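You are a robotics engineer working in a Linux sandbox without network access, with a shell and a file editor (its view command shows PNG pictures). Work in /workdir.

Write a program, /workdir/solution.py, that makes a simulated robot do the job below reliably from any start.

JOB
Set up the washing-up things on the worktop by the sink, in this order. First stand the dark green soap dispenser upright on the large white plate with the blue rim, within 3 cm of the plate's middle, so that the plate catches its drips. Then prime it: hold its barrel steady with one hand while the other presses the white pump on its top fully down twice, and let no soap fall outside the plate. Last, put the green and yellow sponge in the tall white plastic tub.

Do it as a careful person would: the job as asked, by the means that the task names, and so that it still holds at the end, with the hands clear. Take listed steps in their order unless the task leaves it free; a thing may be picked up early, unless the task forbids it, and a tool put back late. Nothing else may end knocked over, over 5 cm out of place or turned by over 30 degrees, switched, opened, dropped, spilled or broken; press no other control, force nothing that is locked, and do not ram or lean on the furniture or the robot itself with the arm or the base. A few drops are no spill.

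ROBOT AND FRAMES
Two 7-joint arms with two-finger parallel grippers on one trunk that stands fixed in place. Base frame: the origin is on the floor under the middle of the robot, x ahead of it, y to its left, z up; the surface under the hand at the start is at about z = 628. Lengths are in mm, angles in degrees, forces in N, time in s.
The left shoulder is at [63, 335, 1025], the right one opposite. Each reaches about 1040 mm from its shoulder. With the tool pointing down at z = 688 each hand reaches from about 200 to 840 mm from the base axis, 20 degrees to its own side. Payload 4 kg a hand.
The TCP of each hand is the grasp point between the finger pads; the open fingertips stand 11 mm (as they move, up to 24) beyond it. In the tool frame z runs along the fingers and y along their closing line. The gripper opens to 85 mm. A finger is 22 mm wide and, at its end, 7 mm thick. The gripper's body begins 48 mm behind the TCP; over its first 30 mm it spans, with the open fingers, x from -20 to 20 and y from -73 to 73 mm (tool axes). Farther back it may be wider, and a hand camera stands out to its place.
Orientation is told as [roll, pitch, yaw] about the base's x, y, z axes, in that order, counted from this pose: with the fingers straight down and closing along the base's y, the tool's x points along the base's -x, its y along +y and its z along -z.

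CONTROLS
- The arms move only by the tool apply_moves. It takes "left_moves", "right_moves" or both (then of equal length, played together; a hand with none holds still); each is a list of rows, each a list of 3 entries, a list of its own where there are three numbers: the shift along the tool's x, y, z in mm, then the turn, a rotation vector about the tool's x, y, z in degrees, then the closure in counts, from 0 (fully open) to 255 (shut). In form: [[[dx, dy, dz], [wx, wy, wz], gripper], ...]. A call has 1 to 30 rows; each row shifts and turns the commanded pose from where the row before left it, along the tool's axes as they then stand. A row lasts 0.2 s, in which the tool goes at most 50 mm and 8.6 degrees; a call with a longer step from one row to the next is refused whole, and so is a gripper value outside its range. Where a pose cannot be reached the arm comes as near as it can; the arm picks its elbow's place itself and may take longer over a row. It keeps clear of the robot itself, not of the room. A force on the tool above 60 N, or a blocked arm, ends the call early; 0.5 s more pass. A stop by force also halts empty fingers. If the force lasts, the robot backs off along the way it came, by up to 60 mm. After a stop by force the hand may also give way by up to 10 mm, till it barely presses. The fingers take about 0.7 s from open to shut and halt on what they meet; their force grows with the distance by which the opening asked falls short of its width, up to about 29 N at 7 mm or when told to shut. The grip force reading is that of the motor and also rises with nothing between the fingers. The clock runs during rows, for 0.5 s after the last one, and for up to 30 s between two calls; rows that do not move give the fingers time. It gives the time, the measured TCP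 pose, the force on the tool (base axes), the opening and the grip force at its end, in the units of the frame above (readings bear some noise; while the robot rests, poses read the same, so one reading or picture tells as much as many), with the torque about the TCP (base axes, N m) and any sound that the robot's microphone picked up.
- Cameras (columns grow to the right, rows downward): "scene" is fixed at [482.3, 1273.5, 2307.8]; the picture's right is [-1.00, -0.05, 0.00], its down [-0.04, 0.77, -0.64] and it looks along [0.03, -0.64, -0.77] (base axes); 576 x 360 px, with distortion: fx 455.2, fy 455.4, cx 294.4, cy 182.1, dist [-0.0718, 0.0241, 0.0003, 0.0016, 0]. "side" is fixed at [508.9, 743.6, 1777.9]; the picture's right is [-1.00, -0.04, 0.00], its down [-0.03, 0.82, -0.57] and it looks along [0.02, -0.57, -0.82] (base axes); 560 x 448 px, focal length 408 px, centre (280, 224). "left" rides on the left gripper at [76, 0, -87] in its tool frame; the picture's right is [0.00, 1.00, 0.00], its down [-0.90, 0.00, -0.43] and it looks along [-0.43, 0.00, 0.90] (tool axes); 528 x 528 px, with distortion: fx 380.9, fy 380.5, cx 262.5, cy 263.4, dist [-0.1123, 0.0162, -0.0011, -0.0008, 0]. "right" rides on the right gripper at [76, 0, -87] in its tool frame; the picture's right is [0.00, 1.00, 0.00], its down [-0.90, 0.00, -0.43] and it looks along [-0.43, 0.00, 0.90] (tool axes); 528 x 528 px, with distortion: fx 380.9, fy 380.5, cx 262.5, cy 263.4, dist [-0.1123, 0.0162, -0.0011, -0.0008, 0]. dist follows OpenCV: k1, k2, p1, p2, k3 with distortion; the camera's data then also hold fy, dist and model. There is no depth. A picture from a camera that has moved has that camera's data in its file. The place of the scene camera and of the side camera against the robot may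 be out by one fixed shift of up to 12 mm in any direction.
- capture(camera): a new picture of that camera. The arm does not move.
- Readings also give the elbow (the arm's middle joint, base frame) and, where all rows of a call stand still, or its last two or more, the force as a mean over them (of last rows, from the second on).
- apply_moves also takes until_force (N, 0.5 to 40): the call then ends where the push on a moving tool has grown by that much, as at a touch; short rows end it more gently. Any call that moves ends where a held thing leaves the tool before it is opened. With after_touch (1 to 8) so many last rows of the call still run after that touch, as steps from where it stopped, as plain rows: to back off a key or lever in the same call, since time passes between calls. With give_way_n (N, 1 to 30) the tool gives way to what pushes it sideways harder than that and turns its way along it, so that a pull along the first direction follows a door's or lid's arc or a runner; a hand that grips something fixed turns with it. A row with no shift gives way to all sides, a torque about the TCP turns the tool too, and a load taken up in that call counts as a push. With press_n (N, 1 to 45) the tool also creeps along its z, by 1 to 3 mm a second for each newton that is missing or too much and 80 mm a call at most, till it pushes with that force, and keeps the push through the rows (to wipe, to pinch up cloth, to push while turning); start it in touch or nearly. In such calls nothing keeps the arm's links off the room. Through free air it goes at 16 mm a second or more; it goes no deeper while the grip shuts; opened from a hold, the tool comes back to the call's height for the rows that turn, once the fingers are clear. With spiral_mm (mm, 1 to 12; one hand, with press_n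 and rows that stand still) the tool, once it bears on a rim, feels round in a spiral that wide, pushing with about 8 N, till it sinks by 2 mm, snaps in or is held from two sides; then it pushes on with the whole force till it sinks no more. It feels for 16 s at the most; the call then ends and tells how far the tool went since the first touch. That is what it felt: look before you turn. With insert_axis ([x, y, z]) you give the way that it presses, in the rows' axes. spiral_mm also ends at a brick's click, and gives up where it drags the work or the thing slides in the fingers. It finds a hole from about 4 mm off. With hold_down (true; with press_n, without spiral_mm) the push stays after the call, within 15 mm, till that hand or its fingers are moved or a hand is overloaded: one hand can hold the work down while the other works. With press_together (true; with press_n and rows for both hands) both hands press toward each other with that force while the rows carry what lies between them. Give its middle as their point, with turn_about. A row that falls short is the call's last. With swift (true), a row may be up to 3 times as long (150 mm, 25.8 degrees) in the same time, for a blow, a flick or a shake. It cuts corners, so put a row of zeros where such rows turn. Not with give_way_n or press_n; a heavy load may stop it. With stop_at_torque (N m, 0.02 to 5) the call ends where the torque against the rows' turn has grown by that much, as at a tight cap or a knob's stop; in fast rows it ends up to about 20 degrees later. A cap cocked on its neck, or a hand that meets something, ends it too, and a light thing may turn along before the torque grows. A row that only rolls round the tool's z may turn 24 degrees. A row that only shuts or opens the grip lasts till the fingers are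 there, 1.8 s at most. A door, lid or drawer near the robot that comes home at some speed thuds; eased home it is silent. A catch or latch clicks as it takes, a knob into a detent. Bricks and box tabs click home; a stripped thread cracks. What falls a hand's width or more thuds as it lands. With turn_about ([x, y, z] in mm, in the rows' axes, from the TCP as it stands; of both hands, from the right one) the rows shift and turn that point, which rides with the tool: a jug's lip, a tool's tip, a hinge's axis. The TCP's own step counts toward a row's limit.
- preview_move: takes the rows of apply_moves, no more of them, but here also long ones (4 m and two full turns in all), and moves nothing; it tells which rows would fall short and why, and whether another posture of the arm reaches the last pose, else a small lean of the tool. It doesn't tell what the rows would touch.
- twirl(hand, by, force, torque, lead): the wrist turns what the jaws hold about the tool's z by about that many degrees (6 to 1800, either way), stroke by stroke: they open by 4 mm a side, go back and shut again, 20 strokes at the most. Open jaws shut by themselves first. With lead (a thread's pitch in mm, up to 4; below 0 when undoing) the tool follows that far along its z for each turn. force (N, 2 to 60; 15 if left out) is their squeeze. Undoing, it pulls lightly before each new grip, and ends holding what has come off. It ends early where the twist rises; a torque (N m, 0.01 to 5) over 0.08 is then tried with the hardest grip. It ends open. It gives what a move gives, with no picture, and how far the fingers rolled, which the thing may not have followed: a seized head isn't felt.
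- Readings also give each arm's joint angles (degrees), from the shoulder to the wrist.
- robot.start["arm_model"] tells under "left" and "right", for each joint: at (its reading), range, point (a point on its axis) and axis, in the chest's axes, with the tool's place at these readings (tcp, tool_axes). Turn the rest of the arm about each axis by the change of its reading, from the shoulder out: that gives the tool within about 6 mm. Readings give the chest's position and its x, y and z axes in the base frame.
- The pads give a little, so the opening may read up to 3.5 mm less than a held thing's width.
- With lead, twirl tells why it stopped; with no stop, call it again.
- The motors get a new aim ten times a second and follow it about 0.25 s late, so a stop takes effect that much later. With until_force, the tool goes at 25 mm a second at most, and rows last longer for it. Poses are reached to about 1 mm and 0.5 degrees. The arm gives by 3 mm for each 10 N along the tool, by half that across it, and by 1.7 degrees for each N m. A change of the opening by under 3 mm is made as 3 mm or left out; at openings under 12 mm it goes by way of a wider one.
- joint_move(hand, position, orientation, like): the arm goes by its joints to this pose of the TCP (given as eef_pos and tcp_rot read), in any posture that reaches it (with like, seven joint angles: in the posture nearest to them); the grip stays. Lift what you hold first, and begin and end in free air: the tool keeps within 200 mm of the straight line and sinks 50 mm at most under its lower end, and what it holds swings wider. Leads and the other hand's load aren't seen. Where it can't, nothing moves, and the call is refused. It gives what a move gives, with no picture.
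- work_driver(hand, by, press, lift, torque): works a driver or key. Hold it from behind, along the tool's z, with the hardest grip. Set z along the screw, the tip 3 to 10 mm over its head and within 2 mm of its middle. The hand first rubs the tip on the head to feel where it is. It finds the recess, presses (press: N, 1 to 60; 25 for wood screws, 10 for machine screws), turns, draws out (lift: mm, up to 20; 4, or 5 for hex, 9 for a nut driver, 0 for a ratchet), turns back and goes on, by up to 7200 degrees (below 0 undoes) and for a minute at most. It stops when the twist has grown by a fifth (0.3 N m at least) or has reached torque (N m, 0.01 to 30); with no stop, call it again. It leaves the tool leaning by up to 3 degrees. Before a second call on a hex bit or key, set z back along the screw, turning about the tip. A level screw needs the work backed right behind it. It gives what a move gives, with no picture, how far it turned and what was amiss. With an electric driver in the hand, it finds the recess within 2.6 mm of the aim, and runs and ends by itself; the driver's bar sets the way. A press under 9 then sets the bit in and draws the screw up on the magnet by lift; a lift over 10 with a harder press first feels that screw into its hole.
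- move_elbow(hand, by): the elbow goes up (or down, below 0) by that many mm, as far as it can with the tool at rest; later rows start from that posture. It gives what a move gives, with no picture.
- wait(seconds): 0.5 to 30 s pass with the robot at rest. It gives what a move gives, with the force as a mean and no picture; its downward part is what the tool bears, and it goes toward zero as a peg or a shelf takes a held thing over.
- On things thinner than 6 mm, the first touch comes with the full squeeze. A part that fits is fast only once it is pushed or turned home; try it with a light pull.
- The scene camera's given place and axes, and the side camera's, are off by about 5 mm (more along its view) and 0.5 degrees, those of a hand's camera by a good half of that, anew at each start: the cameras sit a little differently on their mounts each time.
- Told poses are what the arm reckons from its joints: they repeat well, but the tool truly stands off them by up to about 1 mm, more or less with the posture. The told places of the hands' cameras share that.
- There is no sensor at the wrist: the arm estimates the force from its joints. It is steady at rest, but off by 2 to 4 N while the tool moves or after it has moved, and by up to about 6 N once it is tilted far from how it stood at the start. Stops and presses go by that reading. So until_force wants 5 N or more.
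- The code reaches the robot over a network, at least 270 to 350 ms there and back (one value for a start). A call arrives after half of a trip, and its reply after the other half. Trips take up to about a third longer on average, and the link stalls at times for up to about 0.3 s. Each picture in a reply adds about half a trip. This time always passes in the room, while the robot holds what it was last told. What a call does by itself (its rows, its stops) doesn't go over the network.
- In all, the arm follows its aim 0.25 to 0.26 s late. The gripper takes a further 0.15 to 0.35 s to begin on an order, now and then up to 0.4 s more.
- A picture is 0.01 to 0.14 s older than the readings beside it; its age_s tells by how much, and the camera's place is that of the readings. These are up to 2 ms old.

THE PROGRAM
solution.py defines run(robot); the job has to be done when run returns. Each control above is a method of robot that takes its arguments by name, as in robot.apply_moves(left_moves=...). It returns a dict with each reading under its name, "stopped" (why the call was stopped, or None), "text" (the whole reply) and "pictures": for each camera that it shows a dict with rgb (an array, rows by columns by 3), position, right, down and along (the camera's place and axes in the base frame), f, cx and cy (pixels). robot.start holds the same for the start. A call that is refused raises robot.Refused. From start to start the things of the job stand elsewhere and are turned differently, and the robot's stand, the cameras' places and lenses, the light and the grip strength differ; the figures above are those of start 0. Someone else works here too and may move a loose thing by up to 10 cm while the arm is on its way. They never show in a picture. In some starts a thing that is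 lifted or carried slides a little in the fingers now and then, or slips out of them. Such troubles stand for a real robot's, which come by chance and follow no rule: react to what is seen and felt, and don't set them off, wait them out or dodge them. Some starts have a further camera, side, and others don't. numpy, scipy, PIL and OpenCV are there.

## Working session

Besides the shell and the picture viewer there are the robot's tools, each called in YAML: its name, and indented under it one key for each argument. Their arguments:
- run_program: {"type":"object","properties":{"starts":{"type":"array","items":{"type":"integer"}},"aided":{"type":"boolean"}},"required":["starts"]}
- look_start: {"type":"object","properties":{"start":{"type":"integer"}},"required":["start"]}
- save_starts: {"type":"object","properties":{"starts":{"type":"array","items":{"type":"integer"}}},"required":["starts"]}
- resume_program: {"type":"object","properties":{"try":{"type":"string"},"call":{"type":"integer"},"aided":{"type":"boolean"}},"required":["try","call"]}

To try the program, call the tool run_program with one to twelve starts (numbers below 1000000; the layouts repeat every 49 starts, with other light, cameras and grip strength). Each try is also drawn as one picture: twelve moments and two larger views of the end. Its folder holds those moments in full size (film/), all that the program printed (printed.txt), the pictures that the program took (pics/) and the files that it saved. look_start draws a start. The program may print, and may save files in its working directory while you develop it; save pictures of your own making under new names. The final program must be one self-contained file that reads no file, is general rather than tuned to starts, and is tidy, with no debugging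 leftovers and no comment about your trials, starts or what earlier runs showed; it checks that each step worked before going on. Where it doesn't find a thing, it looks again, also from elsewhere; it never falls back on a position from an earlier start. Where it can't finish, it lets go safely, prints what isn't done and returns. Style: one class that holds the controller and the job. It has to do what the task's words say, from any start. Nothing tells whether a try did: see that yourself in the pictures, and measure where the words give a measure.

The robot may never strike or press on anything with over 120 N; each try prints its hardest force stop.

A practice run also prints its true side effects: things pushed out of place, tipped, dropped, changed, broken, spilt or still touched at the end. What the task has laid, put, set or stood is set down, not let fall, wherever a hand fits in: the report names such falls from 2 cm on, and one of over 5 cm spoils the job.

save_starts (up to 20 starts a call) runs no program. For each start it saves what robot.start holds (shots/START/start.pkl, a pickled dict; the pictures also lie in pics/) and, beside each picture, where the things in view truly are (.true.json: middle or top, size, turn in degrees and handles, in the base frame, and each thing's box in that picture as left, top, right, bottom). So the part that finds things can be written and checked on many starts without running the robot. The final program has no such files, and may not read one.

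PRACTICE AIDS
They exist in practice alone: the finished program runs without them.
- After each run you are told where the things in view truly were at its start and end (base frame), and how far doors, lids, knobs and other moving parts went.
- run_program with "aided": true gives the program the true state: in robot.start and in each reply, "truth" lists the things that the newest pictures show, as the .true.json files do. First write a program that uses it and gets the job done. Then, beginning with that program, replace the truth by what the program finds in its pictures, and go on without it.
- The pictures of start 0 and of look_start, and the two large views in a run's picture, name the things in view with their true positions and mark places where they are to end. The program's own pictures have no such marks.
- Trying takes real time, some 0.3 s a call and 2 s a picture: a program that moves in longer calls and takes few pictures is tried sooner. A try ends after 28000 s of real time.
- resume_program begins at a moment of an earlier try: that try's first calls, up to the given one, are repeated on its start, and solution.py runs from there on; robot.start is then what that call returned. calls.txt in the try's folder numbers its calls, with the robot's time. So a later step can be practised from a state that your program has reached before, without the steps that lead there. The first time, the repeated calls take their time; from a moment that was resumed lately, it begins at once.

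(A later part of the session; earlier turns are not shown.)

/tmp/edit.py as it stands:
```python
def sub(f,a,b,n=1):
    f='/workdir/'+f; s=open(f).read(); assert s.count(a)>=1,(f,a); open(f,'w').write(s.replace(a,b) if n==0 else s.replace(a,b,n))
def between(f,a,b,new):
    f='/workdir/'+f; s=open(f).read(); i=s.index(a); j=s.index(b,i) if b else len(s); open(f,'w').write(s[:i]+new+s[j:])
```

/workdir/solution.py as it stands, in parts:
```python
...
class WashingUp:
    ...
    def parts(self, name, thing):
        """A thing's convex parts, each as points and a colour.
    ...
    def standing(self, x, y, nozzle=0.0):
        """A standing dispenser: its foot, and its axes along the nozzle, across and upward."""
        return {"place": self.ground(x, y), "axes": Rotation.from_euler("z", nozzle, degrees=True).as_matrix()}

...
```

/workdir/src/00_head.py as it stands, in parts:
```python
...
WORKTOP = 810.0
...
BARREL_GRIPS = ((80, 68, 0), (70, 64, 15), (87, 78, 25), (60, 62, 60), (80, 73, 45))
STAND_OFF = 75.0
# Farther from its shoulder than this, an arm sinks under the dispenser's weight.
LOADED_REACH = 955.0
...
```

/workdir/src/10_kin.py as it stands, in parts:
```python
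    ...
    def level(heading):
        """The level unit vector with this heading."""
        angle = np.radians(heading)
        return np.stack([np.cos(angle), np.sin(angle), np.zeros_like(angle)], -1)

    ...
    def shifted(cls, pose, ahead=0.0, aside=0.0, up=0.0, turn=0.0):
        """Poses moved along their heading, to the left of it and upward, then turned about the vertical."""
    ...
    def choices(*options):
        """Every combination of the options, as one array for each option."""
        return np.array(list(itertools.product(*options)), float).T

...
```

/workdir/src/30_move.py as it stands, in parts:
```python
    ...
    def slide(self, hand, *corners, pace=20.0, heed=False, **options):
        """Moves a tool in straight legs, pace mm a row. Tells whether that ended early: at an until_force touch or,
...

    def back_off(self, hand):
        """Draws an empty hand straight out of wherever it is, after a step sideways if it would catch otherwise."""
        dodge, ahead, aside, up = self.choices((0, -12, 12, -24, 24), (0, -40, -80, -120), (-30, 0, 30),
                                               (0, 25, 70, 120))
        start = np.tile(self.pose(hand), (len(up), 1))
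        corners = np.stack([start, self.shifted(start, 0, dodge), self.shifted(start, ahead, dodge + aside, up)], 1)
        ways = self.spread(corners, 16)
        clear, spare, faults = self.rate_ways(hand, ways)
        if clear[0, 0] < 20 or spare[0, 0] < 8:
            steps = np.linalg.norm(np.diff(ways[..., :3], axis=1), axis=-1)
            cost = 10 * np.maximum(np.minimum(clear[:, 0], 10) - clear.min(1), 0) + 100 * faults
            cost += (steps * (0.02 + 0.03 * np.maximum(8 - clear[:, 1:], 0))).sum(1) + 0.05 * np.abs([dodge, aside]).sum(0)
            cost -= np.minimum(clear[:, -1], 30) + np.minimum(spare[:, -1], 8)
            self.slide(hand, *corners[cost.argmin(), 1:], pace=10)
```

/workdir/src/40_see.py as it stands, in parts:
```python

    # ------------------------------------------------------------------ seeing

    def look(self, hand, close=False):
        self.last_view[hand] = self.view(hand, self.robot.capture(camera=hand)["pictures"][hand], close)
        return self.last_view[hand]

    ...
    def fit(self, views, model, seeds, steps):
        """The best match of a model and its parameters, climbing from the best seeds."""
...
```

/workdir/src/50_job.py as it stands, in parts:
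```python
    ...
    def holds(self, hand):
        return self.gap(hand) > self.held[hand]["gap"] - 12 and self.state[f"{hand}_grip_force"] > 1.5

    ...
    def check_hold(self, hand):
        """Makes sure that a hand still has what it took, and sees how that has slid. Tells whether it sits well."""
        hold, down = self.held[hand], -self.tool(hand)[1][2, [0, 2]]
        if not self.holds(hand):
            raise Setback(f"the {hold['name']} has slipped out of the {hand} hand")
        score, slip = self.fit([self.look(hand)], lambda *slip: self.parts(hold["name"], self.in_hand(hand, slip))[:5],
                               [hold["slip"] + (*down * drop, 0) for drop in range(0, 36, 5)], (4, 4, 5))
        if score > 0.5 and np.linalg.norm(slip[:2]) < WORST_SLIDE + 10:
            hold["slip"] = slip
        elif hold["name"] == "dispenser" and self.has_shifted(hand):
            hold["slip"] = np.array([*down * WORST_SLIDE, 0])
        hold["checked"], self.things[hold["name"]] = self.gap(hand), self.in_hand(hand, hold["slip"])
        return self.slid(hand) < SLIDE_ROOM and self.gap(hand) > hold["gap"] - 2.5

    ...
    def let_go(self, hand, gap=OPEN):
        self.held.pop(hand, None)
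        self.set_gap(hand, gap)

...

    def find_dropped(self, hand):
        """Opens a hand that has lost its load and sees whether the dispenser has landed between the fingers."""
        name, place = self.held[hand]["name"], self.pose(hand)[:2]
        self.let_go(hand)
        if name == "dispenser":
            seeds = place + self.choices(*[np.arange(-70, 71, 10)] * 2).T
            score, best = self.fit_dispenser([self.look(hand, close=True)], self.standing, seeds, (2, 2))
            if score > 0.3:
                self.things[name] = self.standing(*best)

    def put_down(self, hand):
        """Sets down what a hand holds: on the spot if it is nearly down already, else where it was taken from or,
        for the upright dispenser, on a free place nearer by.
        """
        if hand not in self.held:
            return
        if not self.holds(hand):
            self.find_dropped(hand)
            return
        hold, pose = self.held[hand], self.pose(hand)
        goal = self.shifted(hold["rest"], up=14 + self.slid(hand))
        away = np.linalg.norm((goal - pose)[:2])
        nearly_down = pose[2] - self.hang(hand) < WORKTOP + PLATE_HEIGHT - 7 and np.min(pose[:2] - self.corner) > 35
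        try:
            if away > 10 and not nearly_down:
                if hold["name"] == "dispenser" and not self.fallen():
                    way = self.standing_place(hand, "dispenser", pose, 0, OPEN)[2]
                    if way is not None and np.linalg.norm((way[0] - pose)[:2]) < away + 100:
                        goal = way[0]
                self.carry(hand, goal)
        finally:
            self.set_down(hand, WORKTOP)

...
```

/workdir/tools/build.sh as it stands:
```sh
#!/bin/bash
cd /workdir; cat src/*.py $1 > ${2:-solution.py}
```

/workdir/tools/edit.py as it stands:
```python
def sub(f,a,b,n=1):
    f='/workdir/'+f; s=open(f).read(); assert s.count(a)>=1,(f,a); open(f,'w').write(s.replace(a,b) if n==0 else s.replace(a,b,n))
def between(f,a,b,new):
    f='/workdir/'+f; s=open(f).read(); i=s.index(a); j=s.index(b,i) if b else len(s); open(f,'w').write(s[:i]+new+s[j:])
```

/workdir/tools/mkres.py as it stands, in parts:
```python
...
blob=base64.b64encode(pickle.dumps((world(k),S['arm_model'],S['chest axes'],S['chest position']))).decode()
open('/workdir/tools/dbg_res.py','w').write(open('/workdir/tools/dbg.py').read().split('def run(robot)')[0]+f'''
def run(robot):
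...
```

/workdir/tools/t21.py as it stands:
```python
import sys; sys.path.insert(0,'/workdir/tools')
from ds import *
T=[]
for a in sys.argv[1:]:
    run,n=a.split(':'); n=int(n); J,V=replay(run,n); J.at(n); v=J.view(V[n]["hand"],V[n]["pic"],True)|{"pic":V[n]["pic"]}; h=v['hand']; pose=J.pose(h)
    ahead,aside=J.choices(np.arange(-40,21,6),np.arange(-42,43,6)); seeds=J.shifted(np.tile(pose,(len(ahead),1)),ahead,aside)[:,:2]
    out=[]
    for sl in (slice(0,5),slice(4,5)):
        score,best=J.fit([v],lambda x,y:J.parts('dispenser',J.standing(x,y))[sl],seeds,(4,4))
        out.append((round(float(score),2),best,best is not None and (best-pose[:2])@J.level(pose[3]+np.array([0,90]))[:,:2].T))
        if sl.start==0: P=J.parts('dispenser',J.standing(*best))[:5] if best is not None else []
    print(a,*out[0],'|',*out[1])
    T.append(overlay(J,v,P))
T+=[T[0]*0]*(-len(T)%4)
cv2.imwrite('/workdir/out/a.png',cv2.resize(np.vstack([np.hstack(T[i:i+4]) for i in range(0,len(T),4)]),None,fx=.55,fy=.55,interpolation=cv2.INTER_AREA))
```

```bash
cd /workdir/tools; cat > e.py <<'EOF'
from edit import *
old=open('/workdir/out/final_v3.py').read()
i=old.index('    def back_off(self, hand):'); j=old.index('    # ------------------------------------------------------------------ seeing')
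between('src/30_move.py','    def back_off(self, hand):',None,old[i:j].rstrip('\n')+'\n')
between('src/50_job.py','    def find_dropped(self, hand):','    def put_down(self, hand):','''    def leave_dropped(self, hand):
        """Frees a hand from whose side grip the dispenser has dropped, and which may still stand between the fingers.

        They go round its middle and below its nozzle before they draw back, so as not to drag it along.
        """
        goal, nozzle = self.pose(hand), self.nozzle()
        self.let_go(hand)
        ahead, aside = self.choices(np.arange(-40, 21, 6), np.arange(-42, 43, 6))
        seeds, view = self.shifted(np.tile(goal, (len(ahead), 1)), ahead, aside)[:, :2], self.look(hand, close=True)
        spot, across = goal[:2], self.level(goal[3] + 90)[:2]
        for shown, enough in ((slice(4, 5), 0.42), (slice(0, 5), 0.3)):
            score, best = self.fit([view], lambda x, y: self.parts("dispenser", self.standing(x, y))[shown], seeds,
                                   (4, 4))
            if score > enough:
                spot = best
                break
        self.things["dispenser"] = self.standing(*spot, nozzle)
        goal[:3] = *goal[:2] + across * ((spot - goal[:2]) @ across), min(goal[2], WORKTOP + BELOW_NOZZLE)
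        self.slide(hand, goal, pace=4, until_force=8)
        self.slide(hand, self.shifted(self.pose(hand), -STAND_OFF), pace=8)

''')
sub('src/50_job.py','''        if not self.holds(hand):
            self.find_dropped(hand)
            return
        hold, pose = self.held[hand], self.pose(hand)
''','''        hold, pose = self.held[hand], self.pose(hand)
        if not self.holds(hand):
            if hold["name"] == "dispenser" and pose[4] > 55:
                self.leave_dropped(hand)
            return
''')
sub('src/00_head.py','STAND_OFF = 75.0\n','STAND_OFF, BELOW_NOZZLE = 75.0, 100.0\n')
for f in ('tools/dbg.py','tools/dbg_drop.py'):
    sub(f,'find_dropped','leave_dropped',0)
EOF
python e.py; cd ..; tail -22 src/30_move.py; head -3 src/40_see.py; tools/build.sh tools/dbg_drop.py; python -c "import ast;ast.parse(open('solution.py').read())"; grep -n "def shifted" -A8 src/10_kin.py; grep -n "def pose" -A12 src/10_kin.py
```

```text
            cost, fault = np.add(self.crowding(clear, 22), self.crowding(spare, 30))
            steps = np.linalg.norm(np.diff(ways[..., :3], axis=1), axis=-1)
            exposed = np.all((ways[..., :2] > basin[0]) & (ways[..., :2] < basin[1]), -1)
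            exposed |= ways[..., 0] < self.corner[0] + 30
            landed = ways[..., None, :4] * (1, 1, 0, 0) + (0, 0, WORKTOP + 20, BARREL[1][0])
            risk = 0.1 * exposed + 0.003 * np.clip(35 - self.clearance(landed, loose), 0, 70)
            risk += 0.001 * np.maximum(ways[..., 2] - max(start[2], goal[2]), 0)
            return cost + self.overreach(hand, ways).sum(-1) + (steps * risk[:, 1:]).sum(-1), fault + faults

        way = self.route(start, goal, np.array([70, 70, 25, 20, 4.0]), judge)
        return not self.slide(hand, *way, pace=16, heed=heed)

    def back_off(self, hand):
        """Draws an empty hand straight out of wherever it is."""
        ahead, aside, up = self.choices((0, -40, -80), (-30, 0, 30), (0, 25, 70, 120))
        start = np.tile(self.pose(hand), (len(up), 1))
        ways = self.spread(np.stack([start, self.shifted(start, ahead, aside, up)], 1), 12)
        clear, spare, faults = self.rate_ways(hand, ways)
        if clear[0, 0] < 20 or spare[0, 0] < 8:
            cost = 10 * np.maximum(clear[:, 0] - clear.min(1), 0) + 100 * faults
            cost -= np.minimum(clear[:, -1], 30) + np.minimum(spare[:, -1], 8)
            self.slide(hand, ways[np.argmin(cost + 0.05 * np.abs(aside) + 0.02 * (up - ahead)), -1], pace=12)

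    # ------------------------------------------------------------------ seeing

22:    def shifted(cls, pose, ahead=0.0, aside=0.0, up=0.0, turn=0.0):
23-        """Poses moved along their heading, to the left of it and upward, then turned about the vertical."""
24-        moved = np.array(pose, float)
25-        moved[..., :3] += cls.level(moved[..., 3]) * np.asarray(ahead)[..., None]
26-        moved[..., :3] += cls.level(moved[..., 3] + 90) * np.asarray(aside)[..., None]
27-        moved[..., 2] += up
28-        moved[..., 3] += turn
29-        return moved
30-
48:    def pose(self, hand):
49-        place, axes = self.tool(hand)
50-        heading = np.degrees(np.arctan2(axes[0, 1], -axes[1, 1]))
51-        return np.array([*place, heading, np.degrees(np.arctan2(axes[2, 0], -axes[2, 2]))])
52-
53-    def joints(self, hand):
54-        return np.array(self.state[f"{hand}_joint angles"], float)
55-
56-    def gap(self, hand):
57-        return min(self.state[f"{hand}_finger_gap"], OPEN)
58-
59-    def read_arm(self, hand):
60-        """An arm's model in the base frame, restated for all joints at zero."""
```

run_program:
  starts: [26,8,12]
  aided: true

```text
start 26: the program ran to its end; ended at 459 s after 209 calls; force stops 0; side effects: none; picture: runs/039_start26/film.png
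truly, at the start (base frame, mm): dish soap dispenser middle [771.0, -149.0, 875.0], turned -114.0 degrees; dinner plate middle [528.0, 401.0, 824.0], turned -80.0 degrees; soap pump middle [762.0, -145.0, 965.0], slid to -0.0 (shut 0.0, open 14.0); sponge middle [291.0, 323.0, 826.0]; white tub middle [675.0, 150.0, 875.0], turned 178.0 degrees; sink tap spout middle [692.0, -512.0, 1154.0], turned to 0.0 degrees (shut 0.0, open 60.0); muddy lime middle [382.0, 110.0, 829.0], turned -90.0 degrees; muddy lime middle [332.0, 50.0, 828.0], turned -90.0 degrees; dish brush middle [350.0, 560.0, 830.0], turned -85.0 degrees
truly, at the end (base frame, mm): dish soap dispenser middle [528.0, 401.0, 879.0], turned -123.0 degrees; dinner plate middle [528.0, 403.0, 824.0], turned -80.0 degrees; soap pump middle [520.0, 406.0, 969.0], slid to -0.0 (shut 0.0, open 14.0); sponge middle [675.0, 151.0, 861.0]; white tub middle [675.0, 150.0, 875.0], turned 178.0 degrees; dish brush middle [350.0, 560.0, 830.0], turned -85.0 degrees; opened fish sauce bottle cap middle [720.0, 660.0, 1004.0], turned -90.0 degrees; sink tap spout middle [692.0, -512.0, 1154.0], turned to 0.0 degrees (shut 0.0, open 60.0); bag of lemons middle [744.0, -248.0, 1236.0], turned -90.0 degrees; muddy lime middle [382.0, 110.0, 829.0], turned -90.0 degrees; opened fish sauce bottle middle [720.0, 660.0, 910.0], turned -90.0 degrees
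truly, parts that move: soap pump slides from 0 (shut) to 14 (open) mm: -0 at the start, -0 to 14 on the way, -0 at the end; sink tap spout turns from 0 (shut) to 60 (open) degrees: 0 at the start, 0 to 0 on the way, 0 at the end; sink tap lever turns from 0 (shut) to 40 (open) degrees: -0 at the start, -0 to -0 on the way, -0 at the end; top window-side drawer slides from 0 (shut) to 360 (open) mm: -0 at the start, -0 to -0 on the way, -0 at the end
Setback: the right hand did not get through (SIMULATED DROP).
Setback: the right hand did not get through (SIMULATED DROP).
Setback: the right hand did not get through (SIMULATED DROP).
Stroke 1: the pump went down by 14.8 mm, to its stop.
Stroke 2: the pump went down by 14.4 mm, to its stop.
Done: the primed dispenser stands 1 mm from the plate's middle, and the sponge is in the tub.

start 8: the program ran to its end; ended at 630 s after 288 calls; force stops 0; side effects: none; picture: runs/039_start8/film.png
truly, at the start (base frame, mm): dish soap dispenser middle [767.0, -201.0, 875.0], turned 83.0 degrees; dinner plate middle [529.0, 426.0, 824.0], turned -74.0 degrees; soap pump middle [776.0, -202.0, 965.0], slid to -0.0 (shut 0.0, open 14.0); sponge middle [534.0, 125.0, 826.0]; white tub middle [760.0, 151.0, 875.0], turned 90.0 degrees; sink tap spout middle [692.0, -562.0, 1154.0], turned to 0.0 degrees (shut 0.0, open 60.0); muddy lime middle [420.0, 120.0, 829.0], turned -90.0 degrees; muddy lime middle [370.0, 60.0, 828.0], turned -90.0 degrees
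truly, at the end (base frame, mm): dish soap dispenser middle [527.0, 430.0, 879.0], turned 115.0 degrees; dinner plate middle [529.0, 426.0, 824.0], turned -74.0 degrees; soap pump middle [535.0, 434.0, 969.0], slid to -0.0 (shut 0.0, open 14.0); sponge middle [759.0, 154.0, 861.0]; white tub middle [760.0, 151.0, 875.0], turned 90.0 degrees; opened fish sauce bottle cap middle [720.0, 610.0, 1004.0], turned -90.0 degrees; dish brush middle [350.0, 510.0, 830.0], turned -85.0 degrees; opened fish sauce bottle middle [720.0, 610.0, 910.0], turned -90.0 degrees; bag of lemons middle [744.0, -298.0, 1236.0], turned -90.0 degrees; sink tap spout middle [692.0, -562.0, 1154.0], turned to 0.0 degrees (shut 0.0, open 60.0); muddy lime middle [420.0, 120.0, 829.0], turned -90.0 degrees
truly, parts that move: soap pump slides from 0 (shut) to 14 (open) mm: -0 at the start, -0 to 14 on the way, -0 at the end; sink tap spout turns from 0 (shut) to 60 (open) degrees: 0 at the start, 0 to 0 on the way, 0 at the end; sink tap lever turns from 0 (shut) to 40 (open) degrees: -0 at the start, -0 to -0 on the way, -0 at the end; top window-side drawer slides from 0 (shut) to 360 (open) mm: -0 at the start, -0 to -0 on the way, -0 at the end
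Setback: the right hand did not get through (SIMULATED DROP).
Setback: the dispenser is no longer where it was.
Setback: the right hand did not get through (SIMULATED DROP).
Setback: the dispenser has slid in the fingers and needs a new grip.
Setback: the right hand did not get through (SIMULATED DROP).
Setback: the dispenser has slid in the fingers and needs a new grip.
Stroke 1: the pump went down by 14.0 mm, to its stop.
Stroke 2: the pump went down by 14.9 mm, to its stop.
Done: the primed dispenser stands 3 mm from the plate's middle, and the sponge is in the tub.

start 12: the program ran to its end; ended at 428 s after 203 calls; force stops 0; side effects: none; picture: runs/039_start12/film.png
truly, at the start (base frame, mm): dish soap dispenser middle [827.0, -139.0, 875.0], turned 142.0 degrees; dinner plate middle [595.0, 449.0, 824.0], turned -2.0 degrees; soap pump middle [833.0, -132.0, 965.0], slid to -0.0 (shut 0.0, open 14.0); sponge middle [562.0, 206.0, 826.0]; white tub middle [805.0, 174.0, 875.0], turned -90.0 degrees; muddy lime middle [420.0, 194.0, 828.0], turned -90.0 degrees; muddy lime middle [470.0, 254.0, 829.0], turned -90.0 degrees; dish brush middle [400.0, 510.0, 830.0], turned -85.0 degrees; sink tap spout middle [742.0, -562.0, 1154.0], turned to 0.0 degrees (shut 0.0, open 60.0); tall glass middle [700.0, 163.0, 868.0], turned -90.0 degrees
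truly, at the end (base frame, mm): dish soap dispenser middle [595.0, 447.0, 879.0], turned -167.0 degrees; dinner plate middle [595.0, 449.0, 824.0], turned -2.0 degrees; soap pump middle [592.0, 456.0, 969.0], slid to -0.0 (shut 0.0, open 14.0); sponge middle [815.0, 171.0, 861.0]; white tub middle [805.0, 174.0, 875.0], turned -90.0 degrees; opened fish sauce bottle cap middle [770.0, 610.0, 1004.0], turned -90.0 degrees; dish brush middle [400.0, 510.0, 830.0], turned -85.0 degrees; muddy lime middle [470.0, 254.0, 829.0], turned -90.0 degrees; opened fish sauce bottle middle [770.0, 610.0, 910.0], turned -90.0 degrees; muddy lime middle [420.0, 194.0, 828.0], turned -90.0 degrees; tall glass middle [700.0, 163.0, 868.0], turned -90.0 degrees; mung bean jar lid middle [760.0, 730.0, 915.0], turned -90.0 degrees
truly, parts that move: soap pump slides from 0 (shut) to 14 (open) mm: -0 at the start, -0 to 14 on the way, -0 at the end; sink tap spout turns from 0 (shut) to 60 (open) degrees: 0 at the start, 0 to 0 on the way, 0 at the end; sink tap lever turns from 0 (shut) to 40 (open) degrees: -0 at the start, -0 to -0 on the way, -0 at the end; top window-side drawer slides from 0 (shut) to 360 (open) mm: -0 at the start, -0 to -0 on the way, -0 at the end; tomato ketchup bottle flip lid turns from 0 (shut) to 150 (open) degrees: -0 at the start, -0 to -0 on the way, -0 at the end
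Setback: the right hand did not get through (SIMULATED DROP).
Setback: the right hand did not get through (SIMULATED DROP).
Setback: the right hand did not get through (SIMULATED DROP).
Stroke 1: the pump went down by 14.6 mm, to its stop.
Stroke 2: the pump went down by 14.1 mm, to its stop.
Done: the primed dispenser stands 2 mm from the plate's middle, and the sponge is in the tub.
```

```bash
cd /workdir; for s in 26 8 12; do echo == $s; f=$(find runs/039_start$s -name trace.txt); grep -n -A14 "RECOVER.*SIMULATED" $f | grep -E "RECOVER|TRUE|dropped|leave_dropped|back_off" | cut -c1-170; done
```

```text
== 26
42:RECOVER the right hand did not get through (SIMULATED DROP) stand_dispenser/<genexpr>/lower_onto_plate/carry/slide
45-  TRUE 11 [460. 105. 872.] -119.0
46-81.8 leave_dropped/slide/call r [475.6 118.2 910.2  36.7  70.9] F [-0.6, -2.5, 0.9] g 85.2 0.1 q [ 46  46 -14 129 -22 -69  12]  
47-84.7 leave_dropped/slide/call r [415.6  72.9 910.3  36.8  70.4] F [1.7, -0.8, 1.8] g 85.2 0.1 q [ 50  46 -16 142 -27 -81   7]  
48-  dropped [0.74] [461.1 106.7 810. ] -171
84:RECOVER the right hand did not get through (SIMULATED DROP) stand_dispenser/<genexpr>/lower_onto_plate/carry/slide
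90-153.9 back_off/slide/call r [462.3  99.7 898.1  81.   70.2] F [1.5, -0.1, 1.2] g 85.2 0.0 q [ 16  48  -8 119  65 -59 -10]  
97-  TRUE 17 [475. 168. 871.] -125.0
121:RECOVER the right hand did not get through (SIMULATED DROP) stand_dispenser/<genexpr>/lower_onto_plate/carry/slide
124-  TRUE 22 [481. 267. 881.] -144.0
125-203.9 leave_dropped/slide/call r [499.6 309.3 929.7  63.1  69.6] F [1.0, -1.2, 0.3] g 85.2 0.1 q [ 50  49  -2  98  18 -37  -9] stopped in row 8 (right hand): the forc
126-207.5 leave_dropped/slide/call r [464.8 243.2 931.3  63.   69.3] F [2.5, -1.7, -0.7] g 85.2 0.1 q [ 48  44  -2 112  18 -46  -6]  
127-  dropped [0.27, 0.1] [499.4 308.9 810. ] 170
135-  TRUE 23 [476. 262. 871.] -144.0
== 8
40:RECOVER the right hand did not get through (SIMULATED DROP) stand_dispenser/<genexpr>/lower_onto_plate/carry/slide
43-  TRUE 11 [491. -22. 871.] 86.0
44-77.1 leave_dropped/slide/call r [496.5 -21.9 901.8   6.4  66.8] F [-1.1, 0.1, 0.8] g 85.0 0.1 q [ 55  43  -7 132 -57 -68   8]  
45-79.9 leave_dropped/slide/call l [ 478.2  417.6 1146.    11.4   14.9] F [0.0, 1.7, -1.1] g 85.0 0.1 q [-10   4   2  85   0  75   1]  
46-81.1 leave_dropped/slide/call r [498.8 -21.5 909.5   6.   67.5] F [-0.7, 1.1, 0.4] g 85.0 0.0 q [ 56  42  -7 131 -58 -68   9]  
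47-83.9 leave_dropped/slide/call r [424.3 -29.6 909.8   6.1  67.6] F [-1.5, 0.7, 1.6] g 85.0 0.0 q [ 65  42 -11 138 -68 -74   4]  
48-  dropped [0.69] [490.7 -22.1 810. ] 0
114:RECOVER the right hand did not get through (SIMULATED DROP) stand_dispenser/<genexpr>/lower_onto_plate/carry/slide
117-  TRUE 21 [556.  24. 871.] 81.0
118-193.3 leave_dropped/slide/call r [516.7 -27.6 910.1   1.3  69.1] F [-3.1, 2.6, 5.2] g 85.0 0.1 q [ 64  43   5 127 -62 -62   7]  
119-196.3 leave_dropped/slide/call r [442.2 -29.8 908.9   1.   69. ] F [-0.6, 1.0, 0.3] g 85.0 0.1 q [ 73  43   1 133 -73 -67   4]  
120-  dropped [0.46] [506.8 -28.9 810. ] 9
194:RECOVER the right hand did not get through (SIMULATED DROP) stand_dispenser/<genexpr>/lower_onto_plate/carry/slide
197-  TRUE 32 [552.  28. 871.] 67.0
198-317.0 leave_dropped/slide/call r [539.7  24.3 906.   11.6  71.6] F [-0.4, 2.8, 1.0] g 85.0 0.1 q [ 60  46   5 125 -47 -63   4]  
199-319.8 leave_dropped/slide/call l [ 477.1  417.2 1146.2   11.3   15.1] F [-1.3, 1.0, -2.1] g 85.0 0.0 q [-9  4  4 86 -1 75  1]  
200-320.8 leave_dropped/slide/call r [540.4  23.8 909.7  11.7  71.9] F [-0.1, 2.6, 1.1] g 85.0 0.0 q [ 60  46   5 125 -47 -63   4]  
201-323.6 leave_dropped/slide/call r [467.    8.9 910.1  11.8  71.9] F [0.7, 1.6, 0.2] g 85.0 0.1 q [ 68  45   2 134 -55 -70   0]  
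202-  dropped [0.56] [552.1  26.7 810. ] -15
== 12
41:RECOVER the right hand did not get through (SIMULATED DROP) stand_dispenser/<genexpr>/lower_onto_plate/carry/slide
44-  TRUE 11 [640.  14. 871.] 143.0
45-75.3 leave_dropped/slide/call r [641.4  14.2 904.8  23.8  70.9] F [0.3, 0.7, -0.9] g 85.1 0.1 q [ 33  47  -3 118 -14 -57   6]  
46-78.2 leave_dropped/slide/call l [ 546.3  437.6 1146.1   12.1   15. ] F [0.5, -1.1, 2.2] g 85.1 0.1 q [-12  14   2  74  -1  77   1]  
47-79.2 leave_dropped/slide/call r [641.8  16.3 909.4  23.8  71.5] F [1.0, -0.8, 0.3] g 85.1 0.1 q [ 34  47  -3 118 -14 -58   6]  
48-82.1 leave_dropped/slide/call r [572.8 -13.7 909.4  23.8  71.9] F [1.1, -0.7, -1.2] g 85.1 0.0 q [ 36  46  -4 132 -16 -70   4]  
49-  dropped [0.69] [641.   15.1 810. ] 93
79:RECOVER the right hand did not get through (SIMULATED DROP) stand_dispenser/<genexpr>/lower_onto_plate/carry/slide
88-142.0 back_off/slide/call r [546.8  23.4 905.6  20.7  70.6] F [0.4, -0.3, -0.6] g 85.1 0.0 q [ 50  45   1 129 -30 -65   3]  
118:RECOVER the right hand did not get through (SIMULATED DROP) stand_dispenser/<genexpr>/lower_onto_plate/carry/slide
121-  TRUE 22 [606.  81. 871.] 159.0
122-189.6 leave_dropped/slide/call r [602.3  79.7 898.4  22.2  70.4] F [0.5, 0.1, -0.9] g 84.8 0.2 q [ 49  48   2 115 -29 -55   7]  
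123-192.4 leave_dropped/slide/call l [ 546.1  438.2 1146.5   12.1   15. ] F [0.0, -0.4, 1.6] g 85.1 0.0 q [-12  14   1  73  -1  77   1]  
124-193.7 leave_dropped/slide/call r [605.   81.3 910.2  22.7  71.1] F [1.3, 0.3, 0.0] g 84.8 0.0 q [ 49  47   2 115 -28 -54   7]  
125-196.5 leave_dropped/slide/call r [535.1  52.9 909.8  22.7  71.1] F [0.5, -2.0, -1.5] g 84.8 0.2 q [ 53  45   1 128 -31 -64   4]  
126-  dropped [0.58] [604.7  81.9 810. ] 20
```

View /workdir/runs/039_start8/film.png

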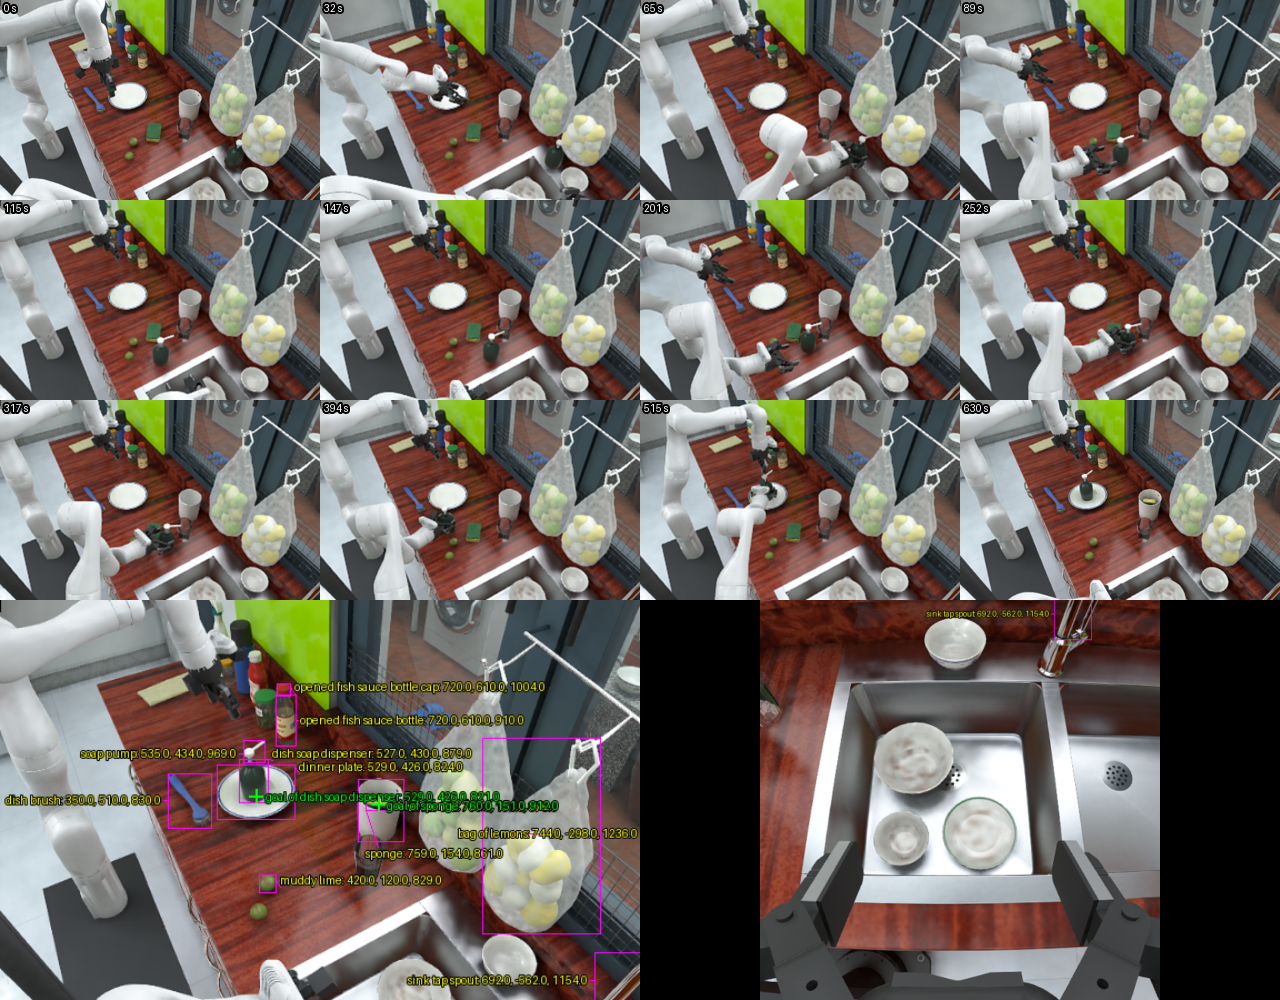

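```bash
cd /workdir; sed -i 's/np.arange(-40,21,6),np.arange(-42,43,6)/np.arange(-54,55,6),np.arange(-60,61,6)/' tools/t21.py; tools/build.sh "" out/dev.py; time python tools/t21.py 039_start26:22 039_start8:21 039_start26:11 039_start8:11 039_start8:32 039_start12:11 039_start12:22; sed -n 118,140p $(find runs/039_start26 -name trace.txt) | cut -c1-190; sed -n 84,92p $(find runs/039_start26 -name trace.txt) | cut -c1-190
```

```text
039_start26:22 0.1 [506.4 330.8] [22.7  4.1] | 0.27 [480.1 335.2] [14.8 29.6]
039_start8:21 0.72 [558.6  23.8] [41.   2.3] | 0.72 [558.5  23.8] [40.8  2.2]
039_start26:11 0.39 [461.1 106.8] [-17.9  12.8] | 0.74 [461.2 106.5] [-18.1  12.5]
039_start8:11 0.48 [492.  -22.5] [-7.   0.6] | 0.69 [490.9 -22. ] [-8.1  1.1]
039_start8:32 0.6 [552.5  26.9] [12.8 -0.6] | 0.56 [552.3  26.7] [12.6 -0.7]
039_start12:11 0.5 [641.   14.3] [-1.1 -0.8] | 0.68 [641.2  14.6] [-0.8 -0.6]
039_start12:22 0.44 [604.7  81.7] [-0.1 -0.1] | 0.58 [604.8  81.7] [-0.  -0.1]
  slip [ 0.9 -4.2  4.5] 0.63 hang 65.0 True
196.5 carry/slide/call r [489.9 249.3 927.1  68.   69.9] F [0.9, -4.0, -2.9] g 72.8 25.2 q [ 40  47  -6 107  31 -44 -10]  
198.5 carry/slide/call r [499.4 308.9 942.5  63.   69.5] F [0.1, -1.3, 0.1] g 32.5 13.5 q [ 50  48  -2  98  19 -35 -10] stopped in row 5 (right hand): the held thing left the tool; the comma
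RECOVER the right hand did not get through (SIMULATED DROP) stand_dispenser/<genexpr>/lower_onto_plate/carry/slide
200.3 let_go/set_gap/call r [499.8 308.6 942.1  63.   69.7] F [0.0, -1.0, -3.4] g 85.2 0.0 q [ 50  48  -2  98  19 -36  -9]  
look 22 right
  TRUE 22 [481. 267. 881.] -144.0
203.9 leave_dropped/slide/call r [499.6 309.3 929.7  63.1  69.6] F [1.0, -1.2, 0.3] g 85.2 0.1 q [ 50  49  -2  98  18 -37  -9] stopped in row 8 (right hand): the force on the tool changed by
207.5 leave_dropped/slide/call r [464.8 243.2 931.3  63.   69.3] F [2.5, -1.7, -0.7] g 85.2 0.1 q [ 48  44  -2 112  18 -46  -6]  
  dropped [0.27, 0.1] [499.4 308.9 810. ] 170
208.6 let_go/set_gap/call l [ 477.1  393.1 1146.3    7.8   15. ] F [3.0, 0.7, -3.0] g 85.2 0.1 q [-6  4  4 86 -1 75  2]  
209.6 let_go/set_gap/call r [464.9 243.1 931.3  63.   69.3] F [2.6, -1.7, -0.6] g 85.2 0.1 q [ 48  44  -2 112  18 -46  -6]  
212.7 go_to/travel/call l [ 329.4  335.3 1129.4   -0.    44.9] F [3.7, -0.3, -1.0] g 85.2 0.0 q [  0 -39   1 130   0  44   2]  
216.0 go_to/travel/call r [ 552.8 -106.7 1104.2   27.8   57.5] F [1.6, 0.5, 1.4] g 85.2 0.1 q [ 25   2   1 121  11  -2  -5]  
219.3 go_to/travel/call r [ 329.4 -335.1 1130.1    0.1   45. ] F [1.1, -0.5, 1.6] g 85.2 0.0 q [  1 -39   2 130   1  44   0]  
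222.3 go_to/travel/call l [ 477.2  393.4 1145.9    7.7   15.1] F [0.9, -0.3, -0.1] g 85.2 0.2 q [-6  4  4 86  0 75  2]  
look 23 left
  TRUE 23 [476. 262. 871.] -144.0
  find plate True [527.5 401.7 810. ] [0.95, 0.95] 
  on plate None
226.5 go_to/travel/call r [ 534.1 -183.2 1099.2   25.8   57.5] F [1.8, -0.4, 0.2] g 85.2 0.1 q [ 21  -3   5 129  15  -4   0]  
230.7 go_to/travel/call r [433.2 117.3 962.9  70.5  66.7] F [-1.0, -0.7, 1.4] g 85.2 0.1 q [ 30  32  -3 128  45 -51 -14]  
look 24 right
RECOVER the right hand did not get through (SIMULATED DROP) stand_dispenser/<genexpr>/lower_onto_plate/carry/slide
145.9 carry/slide/call r [474.7 179.5 897.8  80.8  70.2] F [1.0, -1.9, -3.2] g 70.8 25.1 q [ 25  50  -9 110  58 -53 -14]  
147.4 set_down/slide/call r [474.7 179.6 897.7  80.8  70.2] F [1.3, -1.5, -2.4] g 70.8 25.6 q [ 25  50  -9 110  58 -52 -14] stopped in row 3 (right hand): the force on the tool changed by as
148.9 set_down/slide/call r [474.8 179.7 897.7  80.7  70.2] F [0.2, -2.9, -2.0] g 70.8 25.7 q [ 24  50 -10 110  58 -52 -14] stopped in row 3 (right hand): the force on the tool changed by as
150.1 let_go/set_gap/call l [ 477.   393.3 1146.3    8.2   15. ] F [2.6, 0.2, -0.5] g 85.2 0.2 q [-6  4  3 86  0 75  1]  
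151.6 let_go/set_gap/call r [475.2 179.9 898.1  81.3  70.2] F [1.7, -1.0, 0.5] g 85.2 0.1 q [ 24  50 -10 109  59 -52 -15]  
153.9 back_off/slide/call r [462.3  99.7 898.1  81.   70.2] F [1.5, -0.1, 1.2] g 85.2 0.0 q [ 16  48  -8 119  65 -59 -10]  
157.0 go_to/travel/call l [ 329.7  334.8 1129.9   -0.    45. ] F [2.9, 1.6, -2.3] g 85.2 0.1 q [  0 -39   2 130   0  44   1]  
159.6 go_to/travel/call r [444.1  72.5 968.7  71.   59. ] F [0.1, 0.0, 0.5] g 85.2 0.1 q [ 18  26 -14 127  52 -35 -14]  
real	0m22.950s
user	0m23.088s
sys	0m0.780s
```

View /workdir/out/a.png

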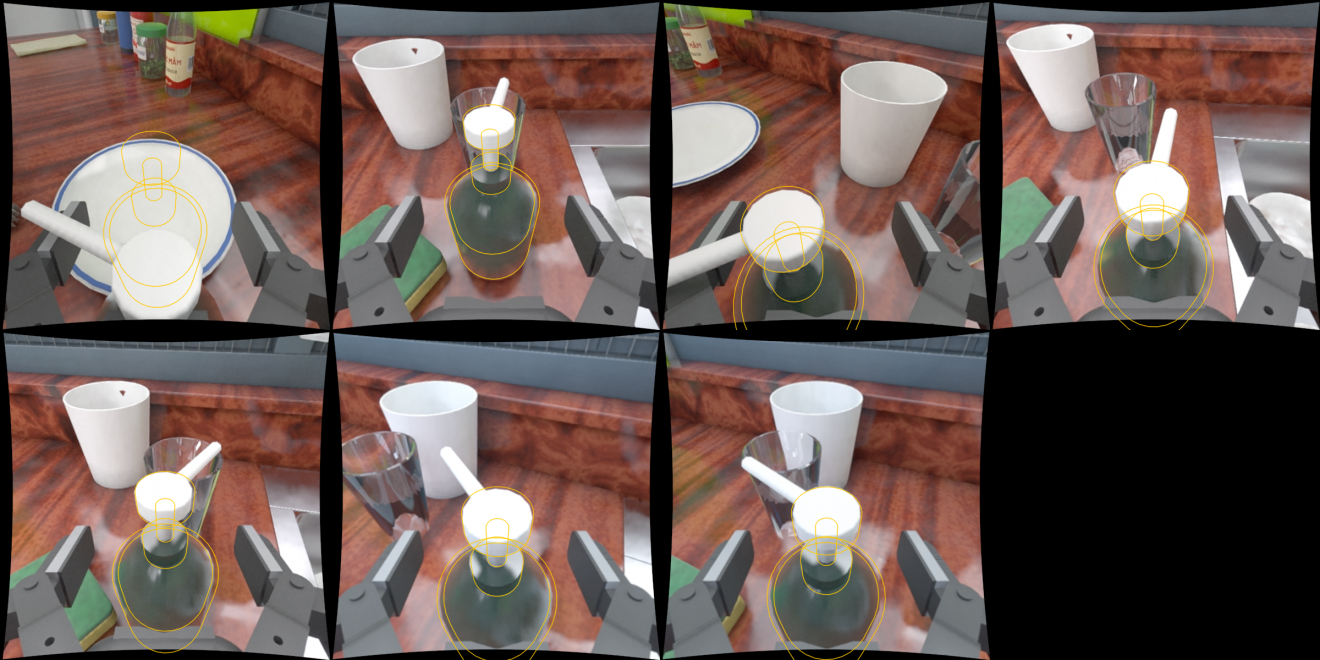

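```bash
cd /workdir/tools; cat > e.py <<'EOF'
from edit import *
between('src/50_job.py','    def leave_dropped(self, hand):','    def put_down(self, hand):','''    def leave_dropped(self, hand):
        """Frees a hand from whose side grip the dispenser has dropped, and which may still stand between the fingers.

        They go round its middle and below its nozzle before they draw back, so as not to drag it along.
        If it is not seen, it is taken to be as deep in the hand as it can be.
        """
        def dropped(*spot):
            return self.standing(*self.shifted(pose, *spot)[:2], nozzle)

        pose, nozzle, (ahead, aside) = self.pose(hand), self.nozzle(), (-45, 0)
        self.let_go(hand)
        view, seeds = self.look(hand, close=True), self.choices(np.arange(-42, 61, 6), np.arange(-42, 43, 6)).T
        for shown, enough in ((slice(4, 5), 0.42), (slice(0, 5), 0.3)):
            score, best = self.fit([view], lambda *spot: self.parts("dispenser", dropped(*spot))[shown], seeds, (4, 4))
            if score > enough:
                ahead, aside = best
                break
        self.things["dispenser"] = dropped(ahead, aside)
        low = self.shifted(pose, 0, aside * (ahead < 25), min(WORKTOP + BELOW_NOZZLE - pose[2], 0))
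        self.slide(hand, low, pace=4, until_force=8)
        self.slide(hand, self.shifted(low, min(ahead, 25) - STAND_OFF), pace=8)

''')
EOF
python e.py; cd ..; python tools/mkres.py 26 185; tools/build.sh tools/dbg_res.py; sed -n 48,56p runs/032_start1055/calls.txt | cut -c1-200
```

```text
48 120.5 s capture
49 125.2 s apply_moves
50 127.3 s apply_moves
51 129.4 s apply_moves
52 131.9 s apply_moves
53 133.0 s apply_moves
54 134.9 s apply_moves
55 137.4 s apply_moves
56 140.5 s joint_move
```

resume_program:
  try: "032_start1055"
  call: 52

```text
start 1055: the program ran to its end; ended at 159 s after 10 calls; force stops 0; side effects: none; picture: runs/040_start1055/film.png
truly, at the start (base frame, mm): dish soap dispenser middle [771.0, -149.0, 875.0], turned -114.0 degrees; dinner plate middle [528.0, 401.0, 824.0], turned -80.0 degrees; soap pump middle [762.0, -145.0, 965.0], slid to -0.0 (shut 0.0, open 14.0); sponge middle [291.0, 323.0, 826.0]; white tub middle [675.0, 150.0, 875.0], turned 178.0 degrees; sink tap spout middle [692.0, -512.0, 1154.0], turned to 0.0 degrees (shut 0.0, open 60.0); muddy lime middle [382.0, 110.0, 829.0], turned -90.0 degrees; muddy lime middle [332.0, 50.0, 828.0], turned -90.0 degrees; tall glass middle [612.0, 19.0, 868.0], turned -90.0 degrees
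truly, at the end (base frame, mm): dish soap dispenser middle [448.0, 166.0, 871.0], turned -80.0 degrees; dinner plate middle [528.0, 401.0, 824.0], turned -80.0 degrees; soap pump middle [439.0, 164.0, 961.0], slid to -0.0 (shut 0.0, open 14.0); sponge middle [291.0, 323.0, 826.0]; white tub middle [675.0, 150.0, 875.0], turned 178.0 degrees; dish brush middle [350.0, 560.0, 830.0], turned -85.0 degrees; muddy lime middle [382.0, 110.0, 829.0], turned -90.0 degrees; sink tap spout middle [692.0, -512.0, 1154.0], turned to 0.0 degrees (shut 0.0, open 60.0); muddy lime middle [332.0, 50.0, 828.0], turned -90.0 degrees; bag of lemons middle [744.0, -248.0, 1236.0], turned -90.0 degrees
truly, parts that move: soap pump slides from 0 (shut) to 14 (open) mm: -0 at the start, -0 to -0 on the way, -0 at the end; sink tap spout turns from 0 (shut) to 60 (open) degrees: 0 at the start, 0 to 0 on the way, 0 at the end; top window-side drawer slides from 0 (shut) to 360 (open) mm: -0 at the start, -0 to -0 on the way, -0 at the end
[450.4 167.  937.2  38.6  70.6] 72.8 39.9
```

```bash
cd /workdir; tools/build.sh tools/dbg_drop.py; awk 'length>120' src/*.py
```

```text
(no output)
```

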